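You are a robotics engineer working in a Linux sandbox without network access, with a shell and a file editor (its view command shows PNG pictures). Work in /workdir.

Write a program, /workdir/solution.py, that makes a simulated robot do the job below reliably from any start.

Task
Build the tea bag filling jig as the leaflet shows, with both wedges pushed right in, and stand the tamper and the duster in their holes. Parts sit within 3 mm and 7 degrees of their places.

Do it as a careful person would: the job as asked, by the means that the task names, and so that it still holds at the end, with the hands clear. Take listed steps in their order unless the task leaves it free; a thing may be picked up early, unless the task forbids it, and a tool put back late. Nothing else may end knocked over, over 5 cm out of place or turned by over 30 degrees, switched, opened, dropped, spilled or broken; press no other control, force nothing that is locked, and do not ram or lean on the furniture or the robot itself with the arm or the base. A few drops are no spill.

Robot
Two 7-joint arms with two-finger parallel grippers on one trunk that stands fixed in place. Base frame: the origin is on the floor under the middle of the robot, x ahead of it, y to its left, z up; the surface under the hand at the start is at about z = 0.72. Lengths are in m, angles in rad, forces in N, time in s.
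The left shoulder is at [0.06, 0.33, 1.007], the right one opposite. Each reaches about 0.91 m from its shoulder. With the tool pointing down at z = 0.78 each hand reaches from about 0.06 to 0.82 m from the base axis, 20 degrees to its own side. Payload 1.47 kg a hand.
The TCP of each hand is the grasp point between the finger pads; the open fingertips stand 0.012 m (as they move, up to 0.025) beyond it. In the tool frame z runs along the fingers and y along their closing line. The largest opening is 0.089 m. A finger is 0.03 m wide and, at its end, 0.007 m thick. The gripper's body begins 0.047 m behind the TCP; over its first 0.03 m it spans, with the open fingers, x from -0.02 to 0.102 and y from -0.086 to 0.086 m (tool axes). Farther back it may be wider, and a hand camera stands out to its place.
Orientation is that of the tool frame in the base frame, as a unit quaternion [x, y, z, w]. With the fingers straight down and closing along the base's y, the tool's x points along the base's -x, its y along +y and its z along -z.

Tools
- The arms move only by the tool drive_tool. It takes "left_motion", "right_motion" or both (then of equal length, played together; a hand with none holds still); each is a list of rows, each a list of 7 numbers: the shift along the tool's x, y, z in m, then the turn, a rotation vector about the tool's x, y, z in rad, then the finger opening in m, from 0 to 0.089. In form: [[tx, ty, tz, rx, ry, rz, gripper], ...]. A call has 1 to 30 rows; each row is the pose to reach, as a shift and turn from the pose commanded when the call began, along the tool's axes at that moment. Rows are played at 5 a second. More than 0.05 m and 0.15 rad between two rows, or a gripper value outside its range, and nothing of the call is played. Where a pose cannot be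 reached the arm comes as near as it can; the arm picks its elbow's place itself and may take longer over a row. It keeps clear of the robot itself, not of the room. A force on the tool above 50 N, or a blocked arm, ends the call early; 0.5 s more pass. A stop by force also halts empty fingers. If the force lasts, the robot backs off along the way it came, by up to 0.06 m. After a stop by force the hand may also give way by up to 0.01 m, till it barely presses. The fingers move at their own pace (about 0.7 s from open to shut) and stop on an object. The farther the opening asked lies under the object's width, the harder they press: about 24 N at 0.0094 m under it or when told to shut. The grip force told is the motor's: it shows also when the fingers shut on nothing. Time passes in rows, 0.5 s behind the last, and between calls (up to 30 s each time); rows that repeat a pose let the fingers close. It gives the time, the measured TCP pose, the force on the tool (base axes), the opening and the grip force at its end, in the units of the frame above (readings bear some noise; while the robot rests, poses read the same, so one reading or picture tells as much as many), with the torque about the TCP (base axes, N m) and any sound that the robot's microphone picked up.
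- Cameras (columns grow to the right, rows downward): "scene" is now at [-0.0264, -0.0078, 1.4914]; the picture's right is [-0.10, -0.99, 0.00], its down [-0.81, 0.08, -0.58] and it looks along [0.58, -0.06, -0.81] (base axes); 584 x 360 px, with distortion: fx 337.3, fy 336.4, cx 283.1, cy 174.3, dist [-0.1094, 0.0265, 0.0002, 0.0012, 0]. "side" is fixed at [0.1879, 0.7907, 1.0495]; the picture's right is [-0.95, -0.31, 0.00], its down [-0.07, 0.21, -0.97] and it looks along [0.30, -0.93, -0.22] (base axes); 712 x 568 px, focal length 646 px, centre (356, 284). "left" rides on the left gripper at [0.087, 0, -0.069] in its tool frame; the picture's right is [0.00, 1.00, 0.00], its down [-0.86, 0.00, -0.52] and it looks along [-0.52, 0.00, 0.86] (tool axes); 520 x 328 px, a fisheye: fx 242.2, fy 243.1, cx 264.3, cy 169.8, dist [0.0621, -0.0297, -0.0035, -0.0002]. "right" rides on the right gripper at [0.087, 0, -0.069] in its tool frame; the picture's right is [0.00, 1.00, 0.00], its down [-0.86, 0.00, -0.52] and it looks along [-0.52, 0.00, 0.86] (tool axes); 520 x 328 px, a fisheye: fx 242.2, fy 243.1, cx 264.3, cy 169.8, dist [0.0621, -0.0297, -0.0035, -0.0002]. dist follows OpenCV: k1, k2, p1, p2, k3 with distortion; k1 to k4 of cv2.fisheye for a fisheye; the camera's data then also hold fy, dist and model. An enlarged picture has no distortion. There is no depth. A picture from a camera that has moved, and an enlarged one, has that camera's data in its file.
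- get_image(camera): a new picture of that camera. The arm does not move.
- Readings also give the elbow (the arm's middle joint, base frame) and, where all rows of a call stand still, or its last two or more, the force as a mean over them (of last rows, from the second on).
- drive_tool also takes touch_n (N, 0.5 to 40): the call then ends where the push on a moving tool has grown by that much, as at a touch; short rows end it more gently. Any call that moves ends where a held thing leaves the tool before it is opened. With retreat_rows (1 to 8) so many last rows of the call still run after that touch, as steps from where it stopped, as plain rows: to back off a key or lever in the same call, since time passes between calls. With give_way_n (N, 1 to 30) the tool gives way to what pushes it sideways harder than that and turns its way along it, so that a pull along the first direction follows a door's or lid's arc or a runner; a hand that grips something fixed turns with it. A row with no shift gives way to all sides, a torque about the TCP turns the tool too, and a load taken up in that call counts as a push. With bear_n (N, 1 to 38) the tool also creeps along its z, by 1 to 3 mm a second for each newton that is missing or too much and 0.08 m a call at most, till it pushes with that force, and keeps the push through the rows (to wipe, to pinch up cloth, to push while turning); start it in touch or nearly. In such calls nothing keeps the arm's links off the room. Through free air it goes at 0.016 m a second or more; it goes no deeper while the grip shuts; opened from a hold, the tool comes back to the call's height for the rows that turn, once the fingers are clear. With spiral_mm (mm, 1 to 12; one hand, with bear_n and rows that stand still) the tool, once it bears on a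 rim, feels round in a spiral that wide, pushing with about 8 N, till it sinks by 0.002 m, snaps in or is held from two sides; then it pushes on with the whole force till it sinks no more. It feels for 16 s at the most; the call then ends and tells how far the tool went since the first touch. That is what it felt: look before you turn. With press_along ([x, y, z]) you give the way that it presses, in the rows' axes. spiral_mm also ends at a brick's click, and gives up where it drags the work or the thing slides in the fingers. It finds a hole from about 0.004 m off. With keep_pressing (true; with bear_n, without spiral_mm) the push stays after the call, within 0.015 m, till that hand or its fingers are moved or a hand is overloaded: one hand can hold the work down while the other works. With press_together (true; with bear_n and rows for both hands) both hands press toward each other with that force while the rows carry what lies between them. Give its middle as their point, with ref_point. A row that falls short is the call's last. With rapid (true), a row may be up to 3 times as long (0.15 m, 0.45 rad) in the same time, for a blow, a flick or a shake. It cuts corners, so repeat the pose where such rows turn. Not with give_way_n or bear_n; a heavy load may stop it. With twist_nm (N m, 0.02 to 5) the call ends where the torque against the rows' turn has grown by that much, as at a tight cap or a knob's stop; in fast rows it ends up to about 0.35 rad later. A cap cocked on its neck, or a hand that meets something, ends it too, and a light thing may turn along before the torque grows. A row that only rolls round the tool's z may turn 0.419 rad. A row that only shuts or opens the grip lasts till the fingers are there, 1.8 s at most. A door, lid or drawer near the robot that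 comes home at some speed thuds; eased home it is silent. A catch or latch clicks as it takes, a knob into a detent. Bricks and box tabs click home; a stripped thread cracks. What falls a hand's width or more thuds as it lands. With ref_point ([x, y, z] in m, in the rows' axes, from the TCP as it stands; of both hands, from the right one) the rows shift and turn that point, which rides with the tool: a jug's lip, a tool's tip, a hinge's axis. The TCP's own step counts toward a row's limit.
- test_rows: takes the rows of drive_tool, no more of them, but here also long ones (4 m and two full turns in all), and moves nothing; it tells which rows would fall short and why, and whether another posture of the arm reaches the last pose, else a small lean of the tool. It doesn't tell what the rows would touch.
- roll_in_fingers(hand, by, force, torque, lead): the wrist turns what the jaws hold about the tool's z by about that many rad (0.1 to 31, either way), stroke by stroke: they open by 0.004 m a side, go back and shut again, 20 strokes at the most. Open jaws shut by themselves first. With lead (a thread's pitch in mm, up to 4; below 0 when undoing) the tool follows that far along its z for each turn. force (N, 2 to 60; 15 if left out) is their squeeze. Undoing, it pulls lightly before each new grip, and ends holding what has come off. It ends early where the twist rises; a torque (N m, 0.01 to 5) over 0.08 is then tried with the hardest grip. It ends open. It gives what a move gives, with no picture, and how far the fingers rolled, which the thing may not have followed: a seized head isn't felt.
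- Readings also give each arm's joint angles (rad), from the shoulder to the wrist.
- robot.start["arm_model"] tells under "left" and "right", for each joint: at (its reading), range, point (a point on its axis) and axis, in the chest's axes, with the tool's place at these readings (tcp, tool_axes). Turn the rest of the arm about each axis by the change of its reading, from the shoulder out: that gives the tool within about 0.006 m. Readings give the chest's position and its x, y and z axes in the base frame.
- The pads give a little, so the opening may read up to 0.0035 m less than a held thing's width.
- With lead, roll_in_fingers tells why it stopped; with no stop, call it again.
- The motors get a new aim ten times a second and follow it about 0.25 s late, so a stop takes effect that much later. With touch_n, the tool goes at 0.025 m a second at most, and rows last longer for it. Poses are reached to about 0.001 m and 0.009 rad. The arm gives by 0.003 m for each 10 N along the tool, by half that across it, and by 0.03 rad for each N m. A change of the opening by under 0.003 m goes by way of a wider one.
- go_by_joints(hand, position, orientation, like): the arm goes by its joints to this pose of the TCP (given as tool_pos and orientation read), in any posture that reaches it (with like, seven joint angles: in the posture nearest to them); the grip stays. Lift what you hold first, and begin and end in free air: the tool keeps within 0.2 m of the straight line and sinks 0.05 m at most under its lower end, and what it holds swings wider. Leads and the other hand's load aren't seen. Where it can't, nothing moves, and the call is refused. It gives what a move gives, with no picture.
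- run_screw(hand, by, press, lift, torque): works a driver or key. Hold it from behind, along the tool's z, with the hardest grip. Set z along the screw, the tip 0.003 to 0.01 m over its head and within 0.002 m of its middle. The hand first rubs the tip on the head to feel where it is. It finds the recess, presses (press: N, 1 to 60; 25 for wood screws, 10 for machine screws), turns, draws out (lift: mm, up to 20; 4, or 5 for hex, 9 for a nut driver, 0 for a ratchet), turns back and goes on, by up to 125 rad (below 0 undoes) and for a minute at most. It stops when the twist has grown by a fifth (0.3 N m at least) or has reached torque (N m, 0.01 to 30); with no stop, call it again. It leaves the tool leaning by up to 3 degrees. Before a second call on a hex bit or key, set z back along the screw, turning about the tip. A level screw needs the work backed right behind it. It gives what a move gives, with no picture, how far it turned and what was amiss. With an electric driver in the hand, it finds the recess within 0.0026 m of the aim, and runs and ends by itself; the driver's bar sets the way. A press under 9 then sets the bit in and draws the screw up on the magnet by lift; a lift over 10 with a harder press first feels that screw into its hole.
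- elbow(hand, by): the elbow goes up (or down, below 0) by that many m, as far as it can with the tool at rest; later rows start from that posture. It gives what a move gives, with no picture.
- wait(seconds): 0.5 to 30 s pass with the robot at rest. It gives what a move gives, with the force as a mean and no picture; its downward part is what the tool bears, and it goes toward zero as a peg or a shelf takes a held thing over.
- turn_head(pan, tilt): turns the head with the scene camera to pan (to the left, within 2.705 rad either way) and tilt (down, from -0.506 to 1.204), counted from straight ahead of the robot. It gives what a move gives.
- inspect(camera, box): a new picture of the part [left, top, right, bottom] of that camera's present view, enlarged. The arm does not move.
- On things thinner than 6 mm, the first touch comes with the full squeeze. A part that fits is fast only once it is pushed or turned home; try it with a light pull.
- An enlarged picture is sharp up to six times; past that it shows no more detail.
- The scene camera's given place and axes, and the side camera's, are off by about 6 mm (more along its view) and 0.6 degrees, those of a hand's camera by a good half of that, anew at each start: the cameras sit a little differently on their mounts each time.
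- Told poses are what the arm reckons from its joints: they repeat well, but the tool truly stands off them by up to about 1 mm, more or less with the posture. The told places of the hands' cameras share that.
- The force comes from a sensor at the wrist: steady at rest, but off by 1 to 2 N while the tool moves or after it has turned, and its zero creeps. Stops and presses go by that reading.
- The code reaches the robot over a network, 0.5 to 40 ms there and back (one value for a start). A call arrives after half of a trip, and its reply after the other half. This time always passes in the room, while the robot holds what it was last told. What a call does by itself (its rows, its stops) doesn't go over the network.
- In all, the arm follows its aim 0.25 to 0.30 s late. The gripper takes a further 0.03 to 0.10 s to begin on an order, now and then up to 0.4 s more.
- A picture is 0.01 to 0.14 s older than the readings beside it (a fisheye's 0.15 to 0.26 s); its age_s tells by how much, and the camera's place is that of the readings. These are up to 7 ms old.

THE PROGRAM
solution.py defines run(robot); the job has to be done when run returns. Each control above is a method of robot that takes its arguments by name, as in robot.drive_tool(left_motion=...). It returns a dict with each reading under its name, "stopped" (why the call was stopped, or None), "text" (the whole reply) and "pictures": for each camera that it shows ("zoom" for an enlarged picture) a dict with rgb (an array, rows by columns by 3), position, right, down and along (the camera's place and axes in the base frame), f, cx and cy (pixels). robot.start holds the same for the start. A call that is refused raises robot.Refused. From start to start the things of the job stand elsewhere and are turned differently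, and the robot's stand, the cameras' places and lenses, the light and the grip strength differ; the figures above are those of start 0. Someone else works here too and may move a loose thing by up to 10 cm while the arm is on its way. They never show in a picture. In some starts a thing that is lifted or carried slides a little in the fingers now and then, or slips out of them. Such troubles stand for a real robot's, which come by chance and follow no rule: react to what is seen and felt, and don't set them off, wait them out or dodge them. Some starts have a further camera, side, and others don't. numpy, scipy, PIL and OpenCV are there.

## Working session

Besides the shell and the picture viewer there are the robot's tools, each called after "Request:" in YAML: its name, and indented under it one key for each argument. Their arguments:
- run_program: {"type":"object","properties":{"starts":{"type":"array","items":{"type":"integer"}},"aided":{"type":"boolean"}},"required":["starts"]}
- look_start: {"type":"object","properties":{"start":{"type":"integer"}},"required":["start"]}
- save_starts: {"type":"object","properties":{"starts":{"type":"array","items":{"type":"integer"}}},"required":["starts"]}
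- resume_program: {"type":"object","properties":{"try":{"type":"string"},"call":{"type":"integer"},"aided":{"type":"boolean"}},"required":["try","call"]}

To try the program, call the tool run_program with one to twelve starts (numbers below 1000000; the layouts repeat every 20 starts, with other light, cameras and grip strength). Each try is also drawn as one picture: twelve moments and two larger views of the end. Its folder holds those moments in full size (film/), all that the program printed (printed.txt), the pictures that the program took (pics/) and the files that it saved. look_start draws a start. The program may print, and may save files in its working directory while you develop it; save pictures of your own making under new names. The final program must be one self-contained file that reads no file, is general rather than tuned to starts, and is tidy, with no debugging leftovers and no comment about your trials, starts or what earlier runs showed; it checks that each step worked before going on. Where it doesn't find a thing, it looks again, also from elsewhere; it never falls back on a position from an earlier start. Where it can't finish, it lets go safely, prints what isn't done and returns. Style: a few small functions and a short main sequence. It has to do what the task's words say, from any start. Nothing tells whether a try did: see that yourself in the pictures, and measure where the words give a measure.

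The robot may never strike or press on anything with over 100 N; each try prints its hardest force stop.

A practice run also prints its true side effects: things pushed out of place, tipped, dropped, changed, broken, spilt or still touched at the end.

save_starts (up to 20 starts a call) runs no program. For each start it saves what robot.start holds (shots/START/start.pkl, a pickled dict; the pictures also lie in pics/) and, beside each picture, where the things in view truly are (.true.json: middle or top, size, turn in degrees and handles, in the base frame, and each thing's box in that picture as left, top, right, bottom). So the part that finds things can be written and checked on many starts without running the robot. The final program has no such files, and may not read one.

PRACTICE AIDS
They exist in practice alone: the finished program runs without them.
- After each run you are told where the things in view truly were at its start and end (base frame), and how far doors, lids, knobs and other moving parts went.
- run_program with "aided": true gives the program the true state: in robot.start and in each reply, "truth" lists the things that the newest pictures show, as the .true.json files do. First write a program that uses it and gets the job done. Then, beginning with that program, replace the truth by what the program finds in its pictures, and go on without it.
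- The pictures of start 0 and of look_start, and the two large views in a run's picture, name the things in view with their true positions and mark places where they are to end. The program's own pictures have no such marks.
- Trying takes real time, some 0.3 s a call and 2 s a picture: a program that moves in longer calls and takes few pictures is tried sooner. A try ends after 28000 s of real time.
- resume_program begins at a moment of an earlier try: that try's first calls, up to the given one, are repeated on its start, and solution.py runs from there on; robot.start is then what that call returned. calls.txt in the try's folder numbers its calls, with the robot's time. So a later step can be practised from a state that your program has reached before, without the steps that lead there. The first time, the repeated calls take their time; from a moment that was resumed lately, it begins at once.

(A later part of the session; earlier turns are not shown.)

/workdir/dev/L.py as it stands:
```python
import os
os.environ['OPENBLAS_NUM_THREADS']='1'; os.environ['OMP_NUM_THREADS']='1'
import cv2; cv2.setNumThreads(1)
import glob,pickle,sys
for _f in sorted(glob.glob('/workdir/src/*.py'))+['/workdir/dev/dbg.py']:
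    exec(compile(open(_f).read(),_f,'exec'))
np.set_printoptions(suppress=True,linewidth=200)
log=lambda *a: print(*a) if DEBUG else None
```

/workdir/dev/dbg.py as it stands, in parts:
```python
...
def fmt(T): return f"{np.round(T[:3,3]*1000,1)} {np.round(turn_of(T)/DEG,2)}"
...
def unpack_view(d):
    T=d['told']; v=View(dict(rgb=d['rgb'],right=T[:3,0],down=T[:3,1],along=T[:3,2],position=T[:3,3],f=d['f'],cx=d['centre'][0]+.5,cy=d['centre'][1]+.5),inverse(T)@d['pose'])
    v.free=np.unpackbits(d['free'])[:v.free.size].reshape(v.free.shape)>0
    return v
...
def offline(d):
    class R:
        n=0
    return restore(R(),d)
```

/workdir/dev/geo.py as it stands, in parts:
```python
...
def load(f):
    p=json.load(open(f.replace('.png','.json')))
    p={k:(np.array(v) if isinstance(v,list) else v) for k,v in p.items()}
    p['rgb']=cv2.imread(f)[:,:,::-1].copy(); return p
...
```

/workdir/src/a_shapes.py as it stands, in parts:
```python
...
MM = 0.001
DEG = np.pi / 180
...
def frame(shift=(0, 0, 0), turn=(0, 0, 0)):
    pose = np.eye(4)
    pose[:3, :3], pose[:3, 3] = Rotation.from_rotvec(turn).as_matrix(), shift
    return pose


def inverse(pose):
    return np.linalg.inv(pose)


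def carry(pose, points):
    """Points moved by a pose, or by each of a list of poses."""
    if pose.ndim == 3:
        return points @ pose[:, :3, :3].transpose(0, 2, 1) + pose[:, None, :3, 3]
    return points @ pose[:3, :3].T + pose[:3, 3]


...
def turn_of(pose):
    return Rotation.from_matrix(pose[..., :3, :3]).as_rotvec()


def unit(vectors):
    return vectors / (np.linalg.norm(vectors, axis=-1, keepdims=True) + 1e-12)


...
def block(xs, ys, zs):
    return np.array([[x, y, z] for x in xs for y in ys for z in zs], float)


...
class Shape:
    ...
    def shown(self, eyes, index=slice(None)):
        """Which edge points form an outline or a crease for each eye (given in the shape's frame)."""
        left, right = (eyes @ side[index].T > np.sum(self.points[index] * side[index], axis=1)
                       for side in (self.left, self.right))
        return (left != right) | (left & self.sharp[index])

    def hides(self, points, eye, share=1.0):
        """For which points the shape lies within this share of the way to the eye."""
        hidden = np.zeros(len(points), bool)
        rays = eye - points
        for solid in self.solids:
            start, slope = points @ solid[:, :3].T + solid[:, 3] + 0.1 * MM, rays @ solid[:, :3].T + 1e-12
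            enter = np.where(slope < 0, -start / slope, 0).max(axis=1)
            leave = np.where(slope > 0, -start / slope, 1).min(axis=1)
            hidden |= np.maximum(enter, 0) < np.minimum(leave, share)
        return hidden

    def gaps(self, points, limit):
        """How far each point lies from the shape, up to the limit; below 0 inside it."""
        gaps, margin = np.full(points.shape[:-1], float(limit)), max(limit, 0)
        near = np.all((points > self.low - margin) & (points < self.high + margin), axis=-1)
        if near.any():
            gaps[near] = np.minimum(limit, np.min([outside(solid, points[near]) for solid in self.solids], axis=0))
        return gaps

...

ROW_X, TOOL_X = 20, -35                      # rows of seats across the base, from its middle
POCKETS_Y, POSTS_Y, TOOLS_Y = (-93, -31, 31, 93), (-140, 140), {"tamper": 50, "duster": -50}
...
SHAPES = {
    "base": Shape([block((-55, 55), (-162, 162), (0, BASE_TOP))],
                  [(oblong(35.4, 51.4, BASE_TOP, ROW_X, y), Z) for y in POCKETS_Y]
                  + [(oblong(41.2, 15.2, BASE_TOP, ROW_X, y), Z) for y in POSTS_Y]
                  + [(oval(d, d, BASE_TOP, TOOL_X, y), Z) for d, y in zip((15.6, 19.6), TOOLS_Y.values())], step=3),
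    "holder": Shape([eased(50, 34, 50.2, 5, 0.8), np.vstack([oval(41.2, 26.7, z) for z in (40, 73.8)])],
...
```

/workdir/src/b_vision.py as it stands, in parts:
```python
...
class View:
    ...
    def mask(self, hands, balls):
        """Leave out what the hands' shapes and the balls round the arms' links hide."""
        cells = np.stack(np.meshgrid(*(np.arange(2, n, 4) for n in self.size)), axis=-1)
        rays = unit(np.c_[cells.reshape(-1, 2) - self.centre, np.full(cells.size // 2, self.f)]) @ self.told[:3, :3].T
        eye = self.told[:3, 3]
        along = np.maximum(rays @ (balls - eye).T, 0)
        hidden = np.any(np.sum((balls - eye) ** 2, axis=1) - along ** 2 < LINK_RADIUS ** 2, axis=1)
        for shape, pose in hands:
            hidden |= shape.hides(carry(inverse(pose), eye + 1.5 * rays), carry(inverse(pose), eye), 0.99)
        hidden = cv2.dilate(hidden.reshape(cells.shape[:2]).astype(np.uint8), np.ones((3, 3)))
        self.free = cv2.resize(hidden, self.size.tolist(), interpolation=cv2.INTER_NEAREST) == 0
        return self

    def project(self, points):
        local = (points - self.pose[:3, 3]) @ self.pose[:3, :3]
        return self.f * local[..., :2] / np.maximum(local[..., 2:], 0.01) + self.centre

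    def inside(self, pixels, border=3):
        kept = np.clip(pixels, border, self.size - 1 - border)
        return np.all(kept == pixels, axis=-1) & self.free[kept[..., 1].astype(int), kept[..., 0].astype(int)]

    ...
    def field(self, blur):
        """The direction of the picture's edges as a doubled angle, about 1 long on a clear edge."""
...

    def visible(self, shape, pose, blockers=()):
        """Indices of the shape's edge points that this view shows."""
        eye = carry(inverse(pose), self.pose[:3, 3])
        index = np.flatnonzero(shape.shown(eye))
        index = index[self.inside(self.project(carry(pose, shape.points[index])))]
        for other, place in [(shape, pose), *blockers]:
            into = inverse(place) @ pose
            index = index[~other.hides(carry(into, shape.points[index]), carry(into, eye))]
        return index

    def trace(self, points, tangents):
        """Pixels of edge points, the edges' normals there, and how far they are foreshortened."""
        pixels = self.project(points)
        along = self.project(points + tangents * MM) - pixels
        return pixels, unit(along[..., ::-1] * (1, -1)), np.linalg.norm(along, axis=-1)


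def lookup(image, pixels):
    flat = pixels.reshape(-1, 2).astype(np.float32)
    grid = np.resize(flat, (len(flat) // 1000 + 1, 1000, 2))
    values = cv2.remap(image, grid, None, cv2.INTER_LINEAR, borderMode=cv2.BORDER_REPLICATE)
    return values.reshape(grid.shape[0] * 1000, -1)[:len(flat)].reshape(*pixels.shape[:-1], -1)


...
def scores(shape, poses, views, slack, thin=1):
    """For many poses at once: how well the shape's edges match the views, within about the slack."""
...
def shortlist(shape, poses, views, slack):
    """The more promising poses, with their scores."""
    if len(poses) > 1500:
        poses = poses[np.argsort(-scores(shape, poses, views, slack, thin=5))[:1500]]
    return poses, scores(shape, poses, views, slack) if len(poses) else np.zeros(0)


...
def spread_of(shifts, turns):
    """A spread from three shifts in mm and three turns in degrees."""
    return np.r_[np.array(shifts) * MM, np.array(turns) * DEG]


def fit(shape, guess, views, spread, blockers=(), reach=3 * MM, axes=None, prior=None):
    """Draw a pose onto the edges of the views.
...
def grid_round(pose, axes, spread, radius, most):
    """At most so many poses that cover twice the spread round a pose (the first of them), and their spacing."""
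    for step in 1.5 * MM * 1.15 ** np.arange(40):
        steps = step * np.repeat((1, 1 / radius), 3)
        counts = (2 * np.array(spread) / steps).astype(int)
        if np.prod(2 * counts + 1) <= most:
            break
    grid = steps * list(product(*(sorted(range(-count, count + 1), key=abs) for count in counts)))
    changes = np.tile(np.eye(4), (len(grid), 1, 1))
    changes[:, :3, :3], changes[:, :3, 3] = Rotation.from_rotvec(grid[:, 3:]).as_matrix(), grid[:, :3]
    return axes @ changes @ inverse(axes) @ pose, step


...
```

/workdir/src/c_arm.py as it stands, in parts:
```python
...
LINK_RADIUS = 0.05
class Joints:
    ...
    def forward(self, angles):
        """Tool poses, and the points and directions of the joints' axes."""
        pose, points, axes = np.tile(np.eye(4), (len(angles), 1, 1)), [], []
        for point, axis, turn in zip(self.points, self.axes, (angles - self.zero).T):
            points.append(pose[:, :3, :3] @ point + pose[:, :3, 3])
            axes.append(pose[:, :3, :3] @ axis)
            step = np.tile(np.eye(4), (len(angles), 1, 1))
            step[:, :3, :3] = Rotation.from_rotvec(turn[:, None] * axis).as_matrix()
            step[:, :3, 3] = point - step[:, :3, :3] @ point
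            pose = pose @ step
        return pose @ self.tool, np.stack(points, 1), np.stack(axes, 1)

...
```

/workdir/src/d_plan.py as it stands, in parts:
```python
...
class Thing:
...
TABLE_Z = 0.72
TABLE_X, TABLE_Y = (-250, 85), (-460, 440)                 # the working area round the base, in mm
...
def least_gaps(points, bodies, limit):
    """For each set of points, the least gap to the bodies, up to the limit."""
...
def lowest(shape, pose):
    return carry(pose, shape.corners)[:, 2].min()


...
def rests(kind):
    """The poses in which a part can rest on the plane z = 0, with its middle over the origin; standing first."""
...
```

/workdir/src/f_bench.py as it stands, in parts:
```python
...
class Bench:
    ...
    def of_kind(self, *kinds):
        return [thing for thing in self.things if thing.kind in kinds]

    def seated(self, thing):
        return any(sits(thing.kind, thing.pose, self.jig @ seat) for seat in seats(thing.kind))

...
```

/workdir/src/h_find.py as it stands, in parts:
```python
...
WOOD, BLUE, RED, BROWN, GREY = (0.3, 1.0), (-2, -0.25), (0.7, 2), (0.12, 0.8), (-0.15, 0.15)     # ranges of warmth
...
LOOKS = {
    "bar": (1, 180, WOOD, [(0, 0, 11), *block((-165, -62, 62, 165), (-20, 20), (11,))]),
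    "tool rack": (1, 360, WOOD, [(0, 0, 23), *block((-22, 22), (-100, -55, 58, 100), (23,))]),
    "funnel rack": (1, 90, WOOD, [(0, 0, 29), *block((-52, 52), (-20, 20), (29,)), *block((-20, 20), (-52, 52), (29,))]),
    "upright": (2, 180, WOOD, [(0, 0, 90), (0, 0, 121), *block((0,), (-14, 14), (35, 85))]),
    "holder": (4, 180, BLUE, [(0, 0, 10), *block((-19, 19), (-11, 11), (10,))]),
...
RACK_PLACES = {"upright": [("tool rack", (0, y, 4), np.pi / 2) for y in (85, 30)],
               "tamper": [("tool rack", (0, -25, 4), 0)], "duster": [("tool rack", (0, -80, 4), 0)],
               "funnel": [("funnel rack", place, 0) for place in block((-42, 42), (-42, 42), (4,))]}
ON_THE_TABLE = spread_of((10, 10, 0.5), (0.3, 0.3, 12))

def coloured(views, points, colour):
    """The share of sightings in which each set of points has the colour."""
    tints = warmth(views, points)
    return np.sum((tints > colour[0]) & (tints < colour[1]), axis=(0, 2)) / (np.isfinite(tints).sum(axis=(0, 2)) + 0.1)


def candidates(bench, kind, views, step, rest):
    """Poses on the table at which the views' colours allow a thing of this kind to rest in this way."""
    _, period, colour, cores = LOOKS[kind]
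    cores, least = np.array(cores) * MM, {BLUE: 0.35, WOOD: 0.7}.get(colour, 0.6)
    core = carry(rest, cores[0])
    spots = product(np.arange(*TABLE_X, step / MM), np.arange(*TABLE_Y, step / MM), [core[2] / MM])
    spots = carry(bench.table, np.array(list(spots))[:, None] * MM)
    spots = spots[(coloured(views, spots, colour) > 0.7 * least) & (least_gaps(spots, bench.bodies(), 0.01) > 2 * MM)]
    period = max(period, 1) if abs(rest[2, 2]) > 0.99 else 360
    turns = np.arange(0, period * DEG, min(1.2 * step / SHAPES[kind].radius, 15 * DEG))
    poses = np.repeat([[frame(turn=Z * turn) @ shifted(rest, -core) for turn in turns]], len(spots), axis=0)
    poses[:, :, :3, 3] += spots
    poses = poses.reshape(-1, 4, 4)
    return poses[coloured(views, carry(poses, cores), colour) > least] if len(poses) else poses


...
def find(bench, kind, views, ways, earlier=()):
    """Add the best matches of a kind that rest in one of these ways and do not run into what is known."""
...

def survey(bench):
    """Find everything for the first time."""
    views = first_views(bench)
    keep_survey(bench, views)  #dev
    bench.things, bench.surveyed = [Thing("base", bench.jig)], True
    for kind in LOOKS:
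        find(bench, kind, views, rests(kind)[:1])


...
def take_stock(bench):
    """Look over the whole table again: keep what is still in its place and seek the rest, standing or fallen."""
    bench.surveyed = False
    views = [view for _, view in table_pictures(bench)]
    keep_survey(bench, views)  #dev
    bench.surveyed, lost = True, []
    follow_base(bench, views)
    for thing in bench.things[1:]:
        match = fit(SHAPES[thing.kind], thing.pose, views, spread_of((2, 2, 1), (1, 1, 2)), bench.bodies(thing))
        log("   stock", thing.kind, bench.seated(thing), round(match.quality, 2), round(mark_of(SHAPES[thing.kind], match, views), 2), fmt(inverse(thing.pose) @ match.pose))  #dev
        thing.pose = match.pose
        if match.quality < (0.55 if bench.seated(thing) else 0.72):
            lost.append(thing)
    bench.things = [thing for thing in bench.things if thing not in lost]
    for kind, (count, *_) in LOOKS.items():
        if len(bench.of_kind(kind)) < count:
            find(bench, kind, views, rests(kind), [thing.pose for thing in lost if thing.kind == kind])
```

```bash
cd /workdir; cp -r src src_old2; python - <<'E'
p='src/a_shapes.py'; s=open(p).read()
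old=s[s.index("    def hides(self"):s.index("    def gaps(self")]
new='''    def exits(self, points, eye, share=1.0):
        """How far along the way from each point to the eye it leaves the shape; 0 if it meets none within the share."""
        exits, rays = np.zeros(len(points)), eye - points
        near = np.linalg.norm(np.cross(self.middle - points, unit(rays)), axis=1) < self.radius
        for solid in self.solids:
            start, slope = points[near] @ solid[:, :3].T + solid[:, 3] + 0.1 * MM, rays[near] @ solid[:, :3].T + 1e-12
            enter = np.where(slope < 0, -start / slope, 0).max(axis=1)
            leave = np.where(slope > 0, -start / slope, 1).min(axis=1)
            exits[near] = np.maximum(exits[near], leave * (np.maximum(enter, 0) < np.minimum(leave, share)))
        return exits

'''
s=s.replace(old,new)
s=s.replace('''ROW_X, TOOL_X''','''def hidden(bodies, points, eye, share=1.0):
    """For which points one of the bodies lies on the way to the eye."""
    exits = [shape.exits(carry(inverse(pose), points), carry(inverse(pose), eye), share) for shape, pose in bodies]
    return np.any(np.reshape(exits, (len(bodies), len(points))), axis=0)


ROW_X, TOOL_X''',1)
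open(p,'w').write(s)
p='src/b_vision.py'; s=open(p).read()
s=s.replace('''        hidden = np.any(np.sum((balls - eye) ** 2, axis=1) - along ** 2 < LINK_RADIUS ** 2, axis=1)
        for shape, pose in hands:
            hidden |= shape.hides(carry(inverse(pose), eye + 1.5 * rays), carry(inverse(pose), eye), 0.99)
        hidden = cv2.dilate(hidden.reshape(cells.shape[:2]).astype(np.uint8), np.ones((3, 3)))
        self.free = cv2.resize(hidden, self.size.tolist(), interpolation=cv2.INTER_NEAREST) == 0
''','''        covered = np.any(np.sum((balls - eye) ** 2, axis=1) - along ** 2 < LINK_RADIUS ** 2, axis=1)
        covered |= hidden(hands, eye + 1.5 * rays, eye, 0.99)
        covered = cv2.dilate(covered.reshape(cells.shape[:2]).astype(np.uint8), np.ones((3, 3)))
        self.free = cv2.resize(covered, self.size.tolist(), interpolation=cv2.INTER_NEAREST) == 0
''')
old=s[s.index("    def visible(self"):s.index("    def trace(")]
new='''    def shows(self, points, blockers):
        return self.inside(self.project(points)) & ~hidden(blockers, points, self.pose[:3, 3])

    def visible(self, shape, pose, blockers=()):
        """Indices of the shape's edge points that this view shows."""
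        index = np.flatnonzero(shape.shown(carry(inverse(pose), self.pose[:3, 3])))
        return index[self.shows(carry(pose, shape.points[index]), [(shape, pose), *blockers])]

'''
s=s.replace(old,new)
open(p,'w').write(s)

p='src/h_find.py'; s=open(p).read()
old=s[s.index("def candidates("):s.index("def survey(")]
new='''def table_grid(bench, step):
    xs, ys = (np.arange(*span, step / MM) for span in (TABLE_X, TABLE_Y))
    return carry(bench.table, block(xs, ys, (0,)) * MM).reshape(len(xs), len(ys), 3)


def with_colour(kind, poses, views, share=1.0):
    """Those poses at which the views show the kind's colour."""
    colour, cores = LOOKS[kind][2:]
    least = share * {BLUE: 0.35, WOOD: 0.7}.get(colour, 0.6)
    return poses[coloured(views, carry(poses, np.array(cores) * MM), colour) > least] if len(poses) else poses


def standing_poses(bench, kind, views, step):
    """Poses on the table at which the views' colours allow a thing of this kind to stand."""
    _, period, colour, cores = LOOKS[kind]
    core = np.array(cores[0]) * MM
    spots = table_grid(bench, step).reshape(-1, 1, 3) + Z * core[2]
    spots = spots[(coloured(views, spots, colour) > 0.25 + 0.17 * (colour != BLUE)) & (least_gaps(spots, bench.bodies(), 0.01) > 2 * MM)]
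    turns = np.arange(0, max(period, 1) * DEG, min(1.2 * step / SHAPES[kind].radius, 15 * DEG))
    poses = np.repeat([[frame(turn=Z * turn) @ frame(-core) for turn in turns]], len(spots), axis=0)
    poses[:, :, :3, 3] += spots
    return with_colour(kind, poses.reshape(-1, 4, 4), views)


class Ground:
    """The heights at which a falling thing meets something: with and without what is up on the uprights."""
    STEP = 2 * MM

    def __init__(self, bench):
        self.grid = table_grid(bench, self.STEP)
        self.into, self.layers = inverse(frame(self.grid[0, 0], turn_of(bench.table))), np.repeat([self.grid[..., 2]], 2, 0)
        for shape, pose in bench.bodies():
            tops = shape.exits(carry(inverse(pose), self.grid.reshape(-1, 3)), carry(inverse(pose), 100 * Z))
            layers = self.layers[int(lowest(shape, pose) > TABLE_Z + 0.05):]
            np.maximum(layers, self.grid[..., 2] + (100 - TABLE_Z) * tops.reshape(layers.shape[1:]), out=layers)

    def under(self, points, layer):
        cells = (carry(self.into, points.reshape(-1, 3))[:, :2] / self.STEP).round().astype(int)
        cells = np.clip(cells, 0, np.array(self.grid.shape[:2]) - 1).T.reshape(2, *points.shape[:-1])
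        return self.layers[layer, cells[0], cells[1]]

    def settle(self, shape, poses, layer):
        """Let each pose down and tip it until it rests."""
        dots = shape.dots[::1 + len(shape.dots) // 150]
        turns, middles = poses[:, :3, :3], carry(poses, dots.mean(axis=0)[None])
        for angle in 16 * DEG * 0.75 ** np.arange(11):
            arms = (dots - dots.mean(axis=0)) @ turns.transpose(0, 2, 1)
            sunk = self.under(middles + arms, layer) - arms[..., 2]
            lever = arms[np.arange(len(arms)), sunk.argmax(axis=1)]
            turns = Rotation.from_rotvec(unit(np.cross(lever, Z)) * angle).as_matrix() @ turns
        middles[:, 0, 2] = sunk.max(axis=1)
        return poses_of(turns, middles[:, 0] - turns @ dots.mean(axis=0))


def strange_places(bench, ground, views, radius, count):
    """The places round which the views show most edges that no known thing explains, each with its ground layer."""
    grid = ground.grid[::4, ::4].reshape(-1, 3)
    layers = np.repeat((0, 1), len(grid))
    places = np.tile(grid, (2, 1))
    places[:, 2] = ground.under(places, layers) + 0.012
    found, bodies = [], bench.bodies()
    for view in views:
        known = np.zeros(view.free.shape, np.uint8)
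        for shape, pose in bodies:
            for pixel in view.project(carry(pose, shape.points[view.visible(shape, pose, bodies)])):
                cv2.circle(known, pixel.round().astype(int), 1 + int(2 * MM * view.scale(pose[:3, 3])), 1, -1)
        scale = view.scale(bench.jig[:3, 3])
        edges = np.linalg.norm(view.field(1), axis=2) ** 2 * (known == 0) * view.free
        density = lookup(cv2.GaussianBlur(edges, (0, 0), 0.35 * radius * scale), view.project(places))[:, 0]
        found.append(np.where(view.shows(places, bodies), np.sqrt(density), np.nan))
    marks, chosen = np.nansum(found, axis=0) / (np.isfinite(found).sum(axis=0) + 1), []
    for _ in range(count):
        chosen.append((places[marks.argmax()], layers[marks.argmax()]))
        log("   strange", np.round(carry(inverse(bench.jig), chosen[-1][0]) * 1000), chosen[-1][1], round(marks.max(), 2))  #dev
        marks[np.linalg.norm(places - chosen[-1][0], axis=1) < max(radius, 0.04)] = 0
    return chosen


def dropped_poses(kind, ground, place, layer):
    """Many poses in which a thing may have come to rest near a place."""
    chance, count, shape = np.random.default_rng(0), 20000, SHAPES[kind]
    shifts = chance.uniform(-1, 1, (count, 3)) * (0.015 + 0.5 * shape.radius)
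    turns = Rotation.from_rotvec(Z * chance.uniform(0, 2 * np.pi, (count, 1))).as_matrix()
    ways = np.array(rests(kind))[np.arange(count) % len(rests(kind))]
    return ground.settle(shape, poses_of(turns, place + shifts) @ ways, layer)


def mark_of(shape, match, views):
    """How far the views bear a match out, from 0 to 2."""
    return scores(shape, match.pose[None], views, 2.5 * MM)[0] + match.quality


def matches_among(bench, shape, poses, views, step, count, spread=ON_THE_TABLE):
    """Fits that start from the most promising poses, each with its mark."""
    poses, marks = shortlist(shape, poses, views, step)
    boxes, found = carry(poses, block(*np.c_[shape.low, shape.high])), []
    while len(found) < count and np.any(marks > 0.15):
        best = marks.argmax()
        marks[np.linalg.norm(boxes.mean(axis=1) - boxes[best].mean(axis=0), axis=1) < max(0.015, 0.25 * shape.radius)] = 0
        match = fit(shape, poses[best], views, spread, bench.bodies(), 1.2 * step, frame(boxes[best].mean(axis=0)))
        found.append((mark_of(shape, match, views), match.pose))
    return found


def standing_matches(bench, kind, views):
    """Matches for things that stand in their racks or on the table."""
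    shape, missing = SHAPES[kind], LOOKS[kind][0] - len(bench.of_kind(kind))
    step = 0.008 if shape.radius > 0.08 else 0.005
    places = [rack.pose @ frame(np.array(place) * MM, Z * turn)
              for name, place, turn in RACK_PLACES.get(kind, ()) for rack in bench.of_kind(name)]
    return (matches_among(bench, shape, np.reshape(places, (-1, 4, 4)), views, step, 8)
            + matches_among(bench, shape, standing_poses(bench, kind, views, step), views, step, 2 * missing + 3))


def dropped_matches(bench, kind, views):
    """Matches for things that have fallen, be it on the table or on other things."""
    shape, ground, matches = SHAPES[kind], Ground(bench), []
    for place, layer in strange_places(bench, ground, views, shape.radius, 6):
        seeing = [view for view in views if view.shows(place[None], bench.bodies())[0]]
        poses = dropped_poses(kind, ground, place, layer)
        for way in range(len(rests(kind))):
            matches += matches_among(bench, shape, with_colour(kind, poses[way::len(rests(kind))], seeing, 0.5), seeing,
                                     0.004 + 0.02 * shape.radius, 1, ANYHOW)
    return matches


def adopt(bench, kind, matches):
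    """Add the best matches that do not run into what is known, till there are enough things of the kind."""
    shape = SHAPES[kind]
    for mark, pose in sorted(matches, key=lambda pair: -pair[0]):
        dots = carry(pose, shape.dots)
        room = least_gaps(dots[None, dots[:, 2] > carry(pose, shape.middle)[2]], bench.bodies(), 0.01)[0]
        log("   find", kind, round(mark, 2), round(room * 1000), fmt(inverse(bench.jig) @ pose))  #dev
        if len(bench.of_kind(kind)) < LOOKS[kind][0] and mark > 0.95 and room > -4 * MM:
            bench.things.append(Thing(kind, pose))


'''
s=s.replace(old,new)
s=s.replace("find(bench, kind, views, rests(kind)[:1])","adopt(bench, kind, standing_matches(bench, kind, views))")
s=s.replace("find(bench, kind, views, rests(kind), [thing.pose for thing in lost if thing.kind == kind])","adopt(bench, kind, standing_matches(bench, kind, views) + dropped_matches(bench, kind, views))")
s=s.replace("if match.quality < (0.55 if bench.seated(thing) else 0.72):","if match.quality < 0.55:")
s=s.replace("ON_THE_TABLE = spread_of((10, 10, 0.5), (0.3, 0.3, 12))","ON_THE_TABLE, ANYHOW = spread_of((10, 10, 0.5), (0.3, 0.3, 12)), spread_of((6, 6, 4), (8, 8, 8))")
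open(p,'w').write(s)
p='src/a_shapes.py'; s=open(p).read()
s=s.replace('''def inverse(pose):''','''def poses_of(turns, shifts):
    poses = np.tile(np.eye(4), (len(turns), 1, 1))
    poses[:, :3, :3], poses[:, :3, 3] = turns, shifts
    return poses


def inverse(pose):''')
open(p,'w').write(s)
p='src/b_vision.py'; s=open(p).read()
s=s.replace('''    changes = np.tile(np.eye(4), (len(grid), 1, 1))
    changes[:, :3, :3], changes[:, :3, 3] = Rotation.from_rotvec(grid[:, 3:]).as_matrix(), grid[:, :3]
''','''    changes = poses_of(Rotation.from_rotvec(grid[:, 3:]).as_matrix(), grid[:, :3])
''')
open(p,'w').write(s)
p='src/c_arm.py'; s=open(p).read()
s=s.replace('''            step = np.tile(np.eye(4), (len(angles), 1, 1))
            step[:, :3, :3] = Rotation.from_rotvec(turn[:, None] * axis).as_matrix()
            step[:, :3, 3] = point - step[:, :3, :3] @ point
            pose = pose @ step
''','''            turns = Rotation.from_rotvec(turn[:, None] * axis).as_matrix()
            pose = pose @ poses_of(turns, point - turns @ point)
''')
open(p,'w').write(s)
E
cat > dev/t21.py <<'E'
exec(open('/workdir/dev/L.py').read())
# offline take_stock on a saved vNNN.pkl
DEBUG=True
def stock_offline(f):
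    d=pickle.load(open(f,'rb')); sn=pickle.load(open(sorted(glob.glob(os.path.dirname(f)+'/s*_*.pkl'))[0],'rb')); b=offline(sn)
    b.jig,b.table,b.things=d['jig'],d['table'],[Thing(*t) for t in d['things']]
    vs=[unpack_view(v) for v in d['views']]
    return b,vs
if __name__=='__main__' and len(sys.argv)>1:
  for f in sys.argv[1:]:
    b,vs=stock_offline(f); lines=[]
    log=lambda *a: lines.append(' '.join(map(str,a)))
    table_pictures=lambda b: [(0,v) for v in vs]; keep_survey=lambda *a:0
    t=time.time(); take_stock(b); print(f,f'{time.time()-t:.0f}s',{k:LOOKS[k][0]-len(b.of_kind(k)) for k in LOOKS if LOOKS[k][0]!=len(b.of_kind(k))})
    n=0
    for l in lines:
        n=n+1 if 'find' in l else 0
        if 'strange' in l or 0<n<5: print(l)
E
(python dev/t21.py runs/017_start1/v218.pkl runs/017_start3/v531.pkl > /tmp/a.txt 2>&1 & python dev/t21.py runs/017_start6/v527.pkl runs/017_start6/v283.pkl > /tmp/b.txt 2>&1; wait); cat /tmp/a.txt /tmp/b.txt
```

```text
runs/017_start1/v218.pkl 43s {}
   strange [  78. -252.   12.] 0 0.59
   strange [  78. -116.   12.] 0 0.58
   strange [  78. -324.   12.] 0 0.57
   strange [ 30. -84.  96.] 0 0.57
   strange [-34.  68.  36.] 0 0.57
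   strange [ 78. 340.  12.] 0 0.54
   find upright 1.52 3 [-140.3   17.5   18.6] [-20.23  80.5   17.14]
   find upright 1.13 7 [  55.5 -285.5   42.3] [  31.61  110.84 -103.93]
   find upright 0.8 4 [  66.1 -306.3   21.4] [ -13.82  124.42 -122.92]
   find upright 0.78 10 [ 146.2 -343.9    0.7] [  2.63 -32.41   6.11]
runs/017_start3/v531.pkl 45s {}
   strange [ -2. 260.  41.] 0 0.67
   strange [  70. -252.   36.] 0 0.59
   strange [-18.  20.  36.] 0 0.58
   strange [-10. -36.  36.] 0 0.58
   strange [ 78. 340.  12.] 0 0.57
   strange [-18.  84.  36.] 0 0.57
   find funnel 1.34 10 [-20.9 295.9  37.3] [ 32.35  68.68 -46.73]
   find funnel 0.8 10 [ 129.6 -293.    70.3] [ -18.6  -125.37   -0.53]
   find funnel 0.73 -4 [ 63.1 -11.8  91.4] [ 93.16 -45.41 -99.49]
   find funnel 0.72 -11 [-23.2 196.6  35.8] [-60.2   15.19 -12.09]
runs/017_start6/v527.pkl 52s {}
   strange [-42. -84.  36.] 0 0.65
   strange [-18. -36.  36.] 0 0.63
   strange [  78. -276.   12.] 0 0.62
   strange [ 46. -92. 159.] 1 0.58
   strange [ 78. 340.  12.] 0 0.58
   strange [  30. -324.  110.] 0 0.57
   find funnel 1.39 10 [ -6.5 -19.3  31.1] [  81.11   38.69 -109.1 ]
   find funnel 1.39 0 [ -6.4 -19.4  31.1] [  81.16   38.37 -109.  ]
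   find funnel 0.97 9 [ -12.  -315.1   76.1] [ -7.87  38.31 -34.03]
   find funnel 0.83 -6 [-12.1 -22.1  26.8] [ 30.84 -55.64  34.88]
runs/017_start6/v283.pkl 38s {}
   strange [-170.   84.   12.] 0 0.69
   strange [  78. -292.   12.] 0 0.65
   strange [  78. -388.   12.] 0 0.65
   strange [ 14. 292.  91.] 0 0.64
   strange [  62. -260.   35.] 0 0.63
   strange [  78. -332.   12.] 0 0.62
   find wedge 1.62 10 [-163.7   79.2   -0.7] [ 0.54 -1.75 -0.76]
   find wedge 1.6 0 [-164.    79.3   -0.2] [-0.01  0.   -1.37]
   find wedge 1.32 -1 [-165.5   86.1    6.7] [88.84  1.69 12.01]
   find wedge 1.3 -1 [-165.4   72.8    5.8] [-87.13   1.8  -16.71]
```

```bash
cd /workdir; ls; wc -l src/*.py; cat dev/build.sh; ls runs | tail -20
```

```text
data
dev
pics
runs
shots
solution.py
src
src_old1
src_old2
start0
v
  254 src/a_shapes.py
  215 src/b_vision.py
   63 src/c_arm.py
  216 src/d_plan.py
   84 src/e_hand.py
  138 src/f_bench.py
   86 src/g_survey.py
  207 src/h_find.py
  101 src/i_plan.py
  200 src/j_work.py
   64 src/k_main.py
 1628 total
#!/bin/bash
cd /workdir; cat src/*.py > solution.py
for f in "$@"; do cat dev/$f.py >> solution.py; done
python -c "import ast;ast.parse(open('solution.py').read())"; wc -l solution.py
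010_start16
010_start17
010_start18
010_start19
010_start7
011_start14
011_start15
012_start3
013_start1
013_start3
013_start5
013_start6
014_start1
014_start5
015_start5
016_start5
017_start1
017_start3
017_start5
017_start6
```

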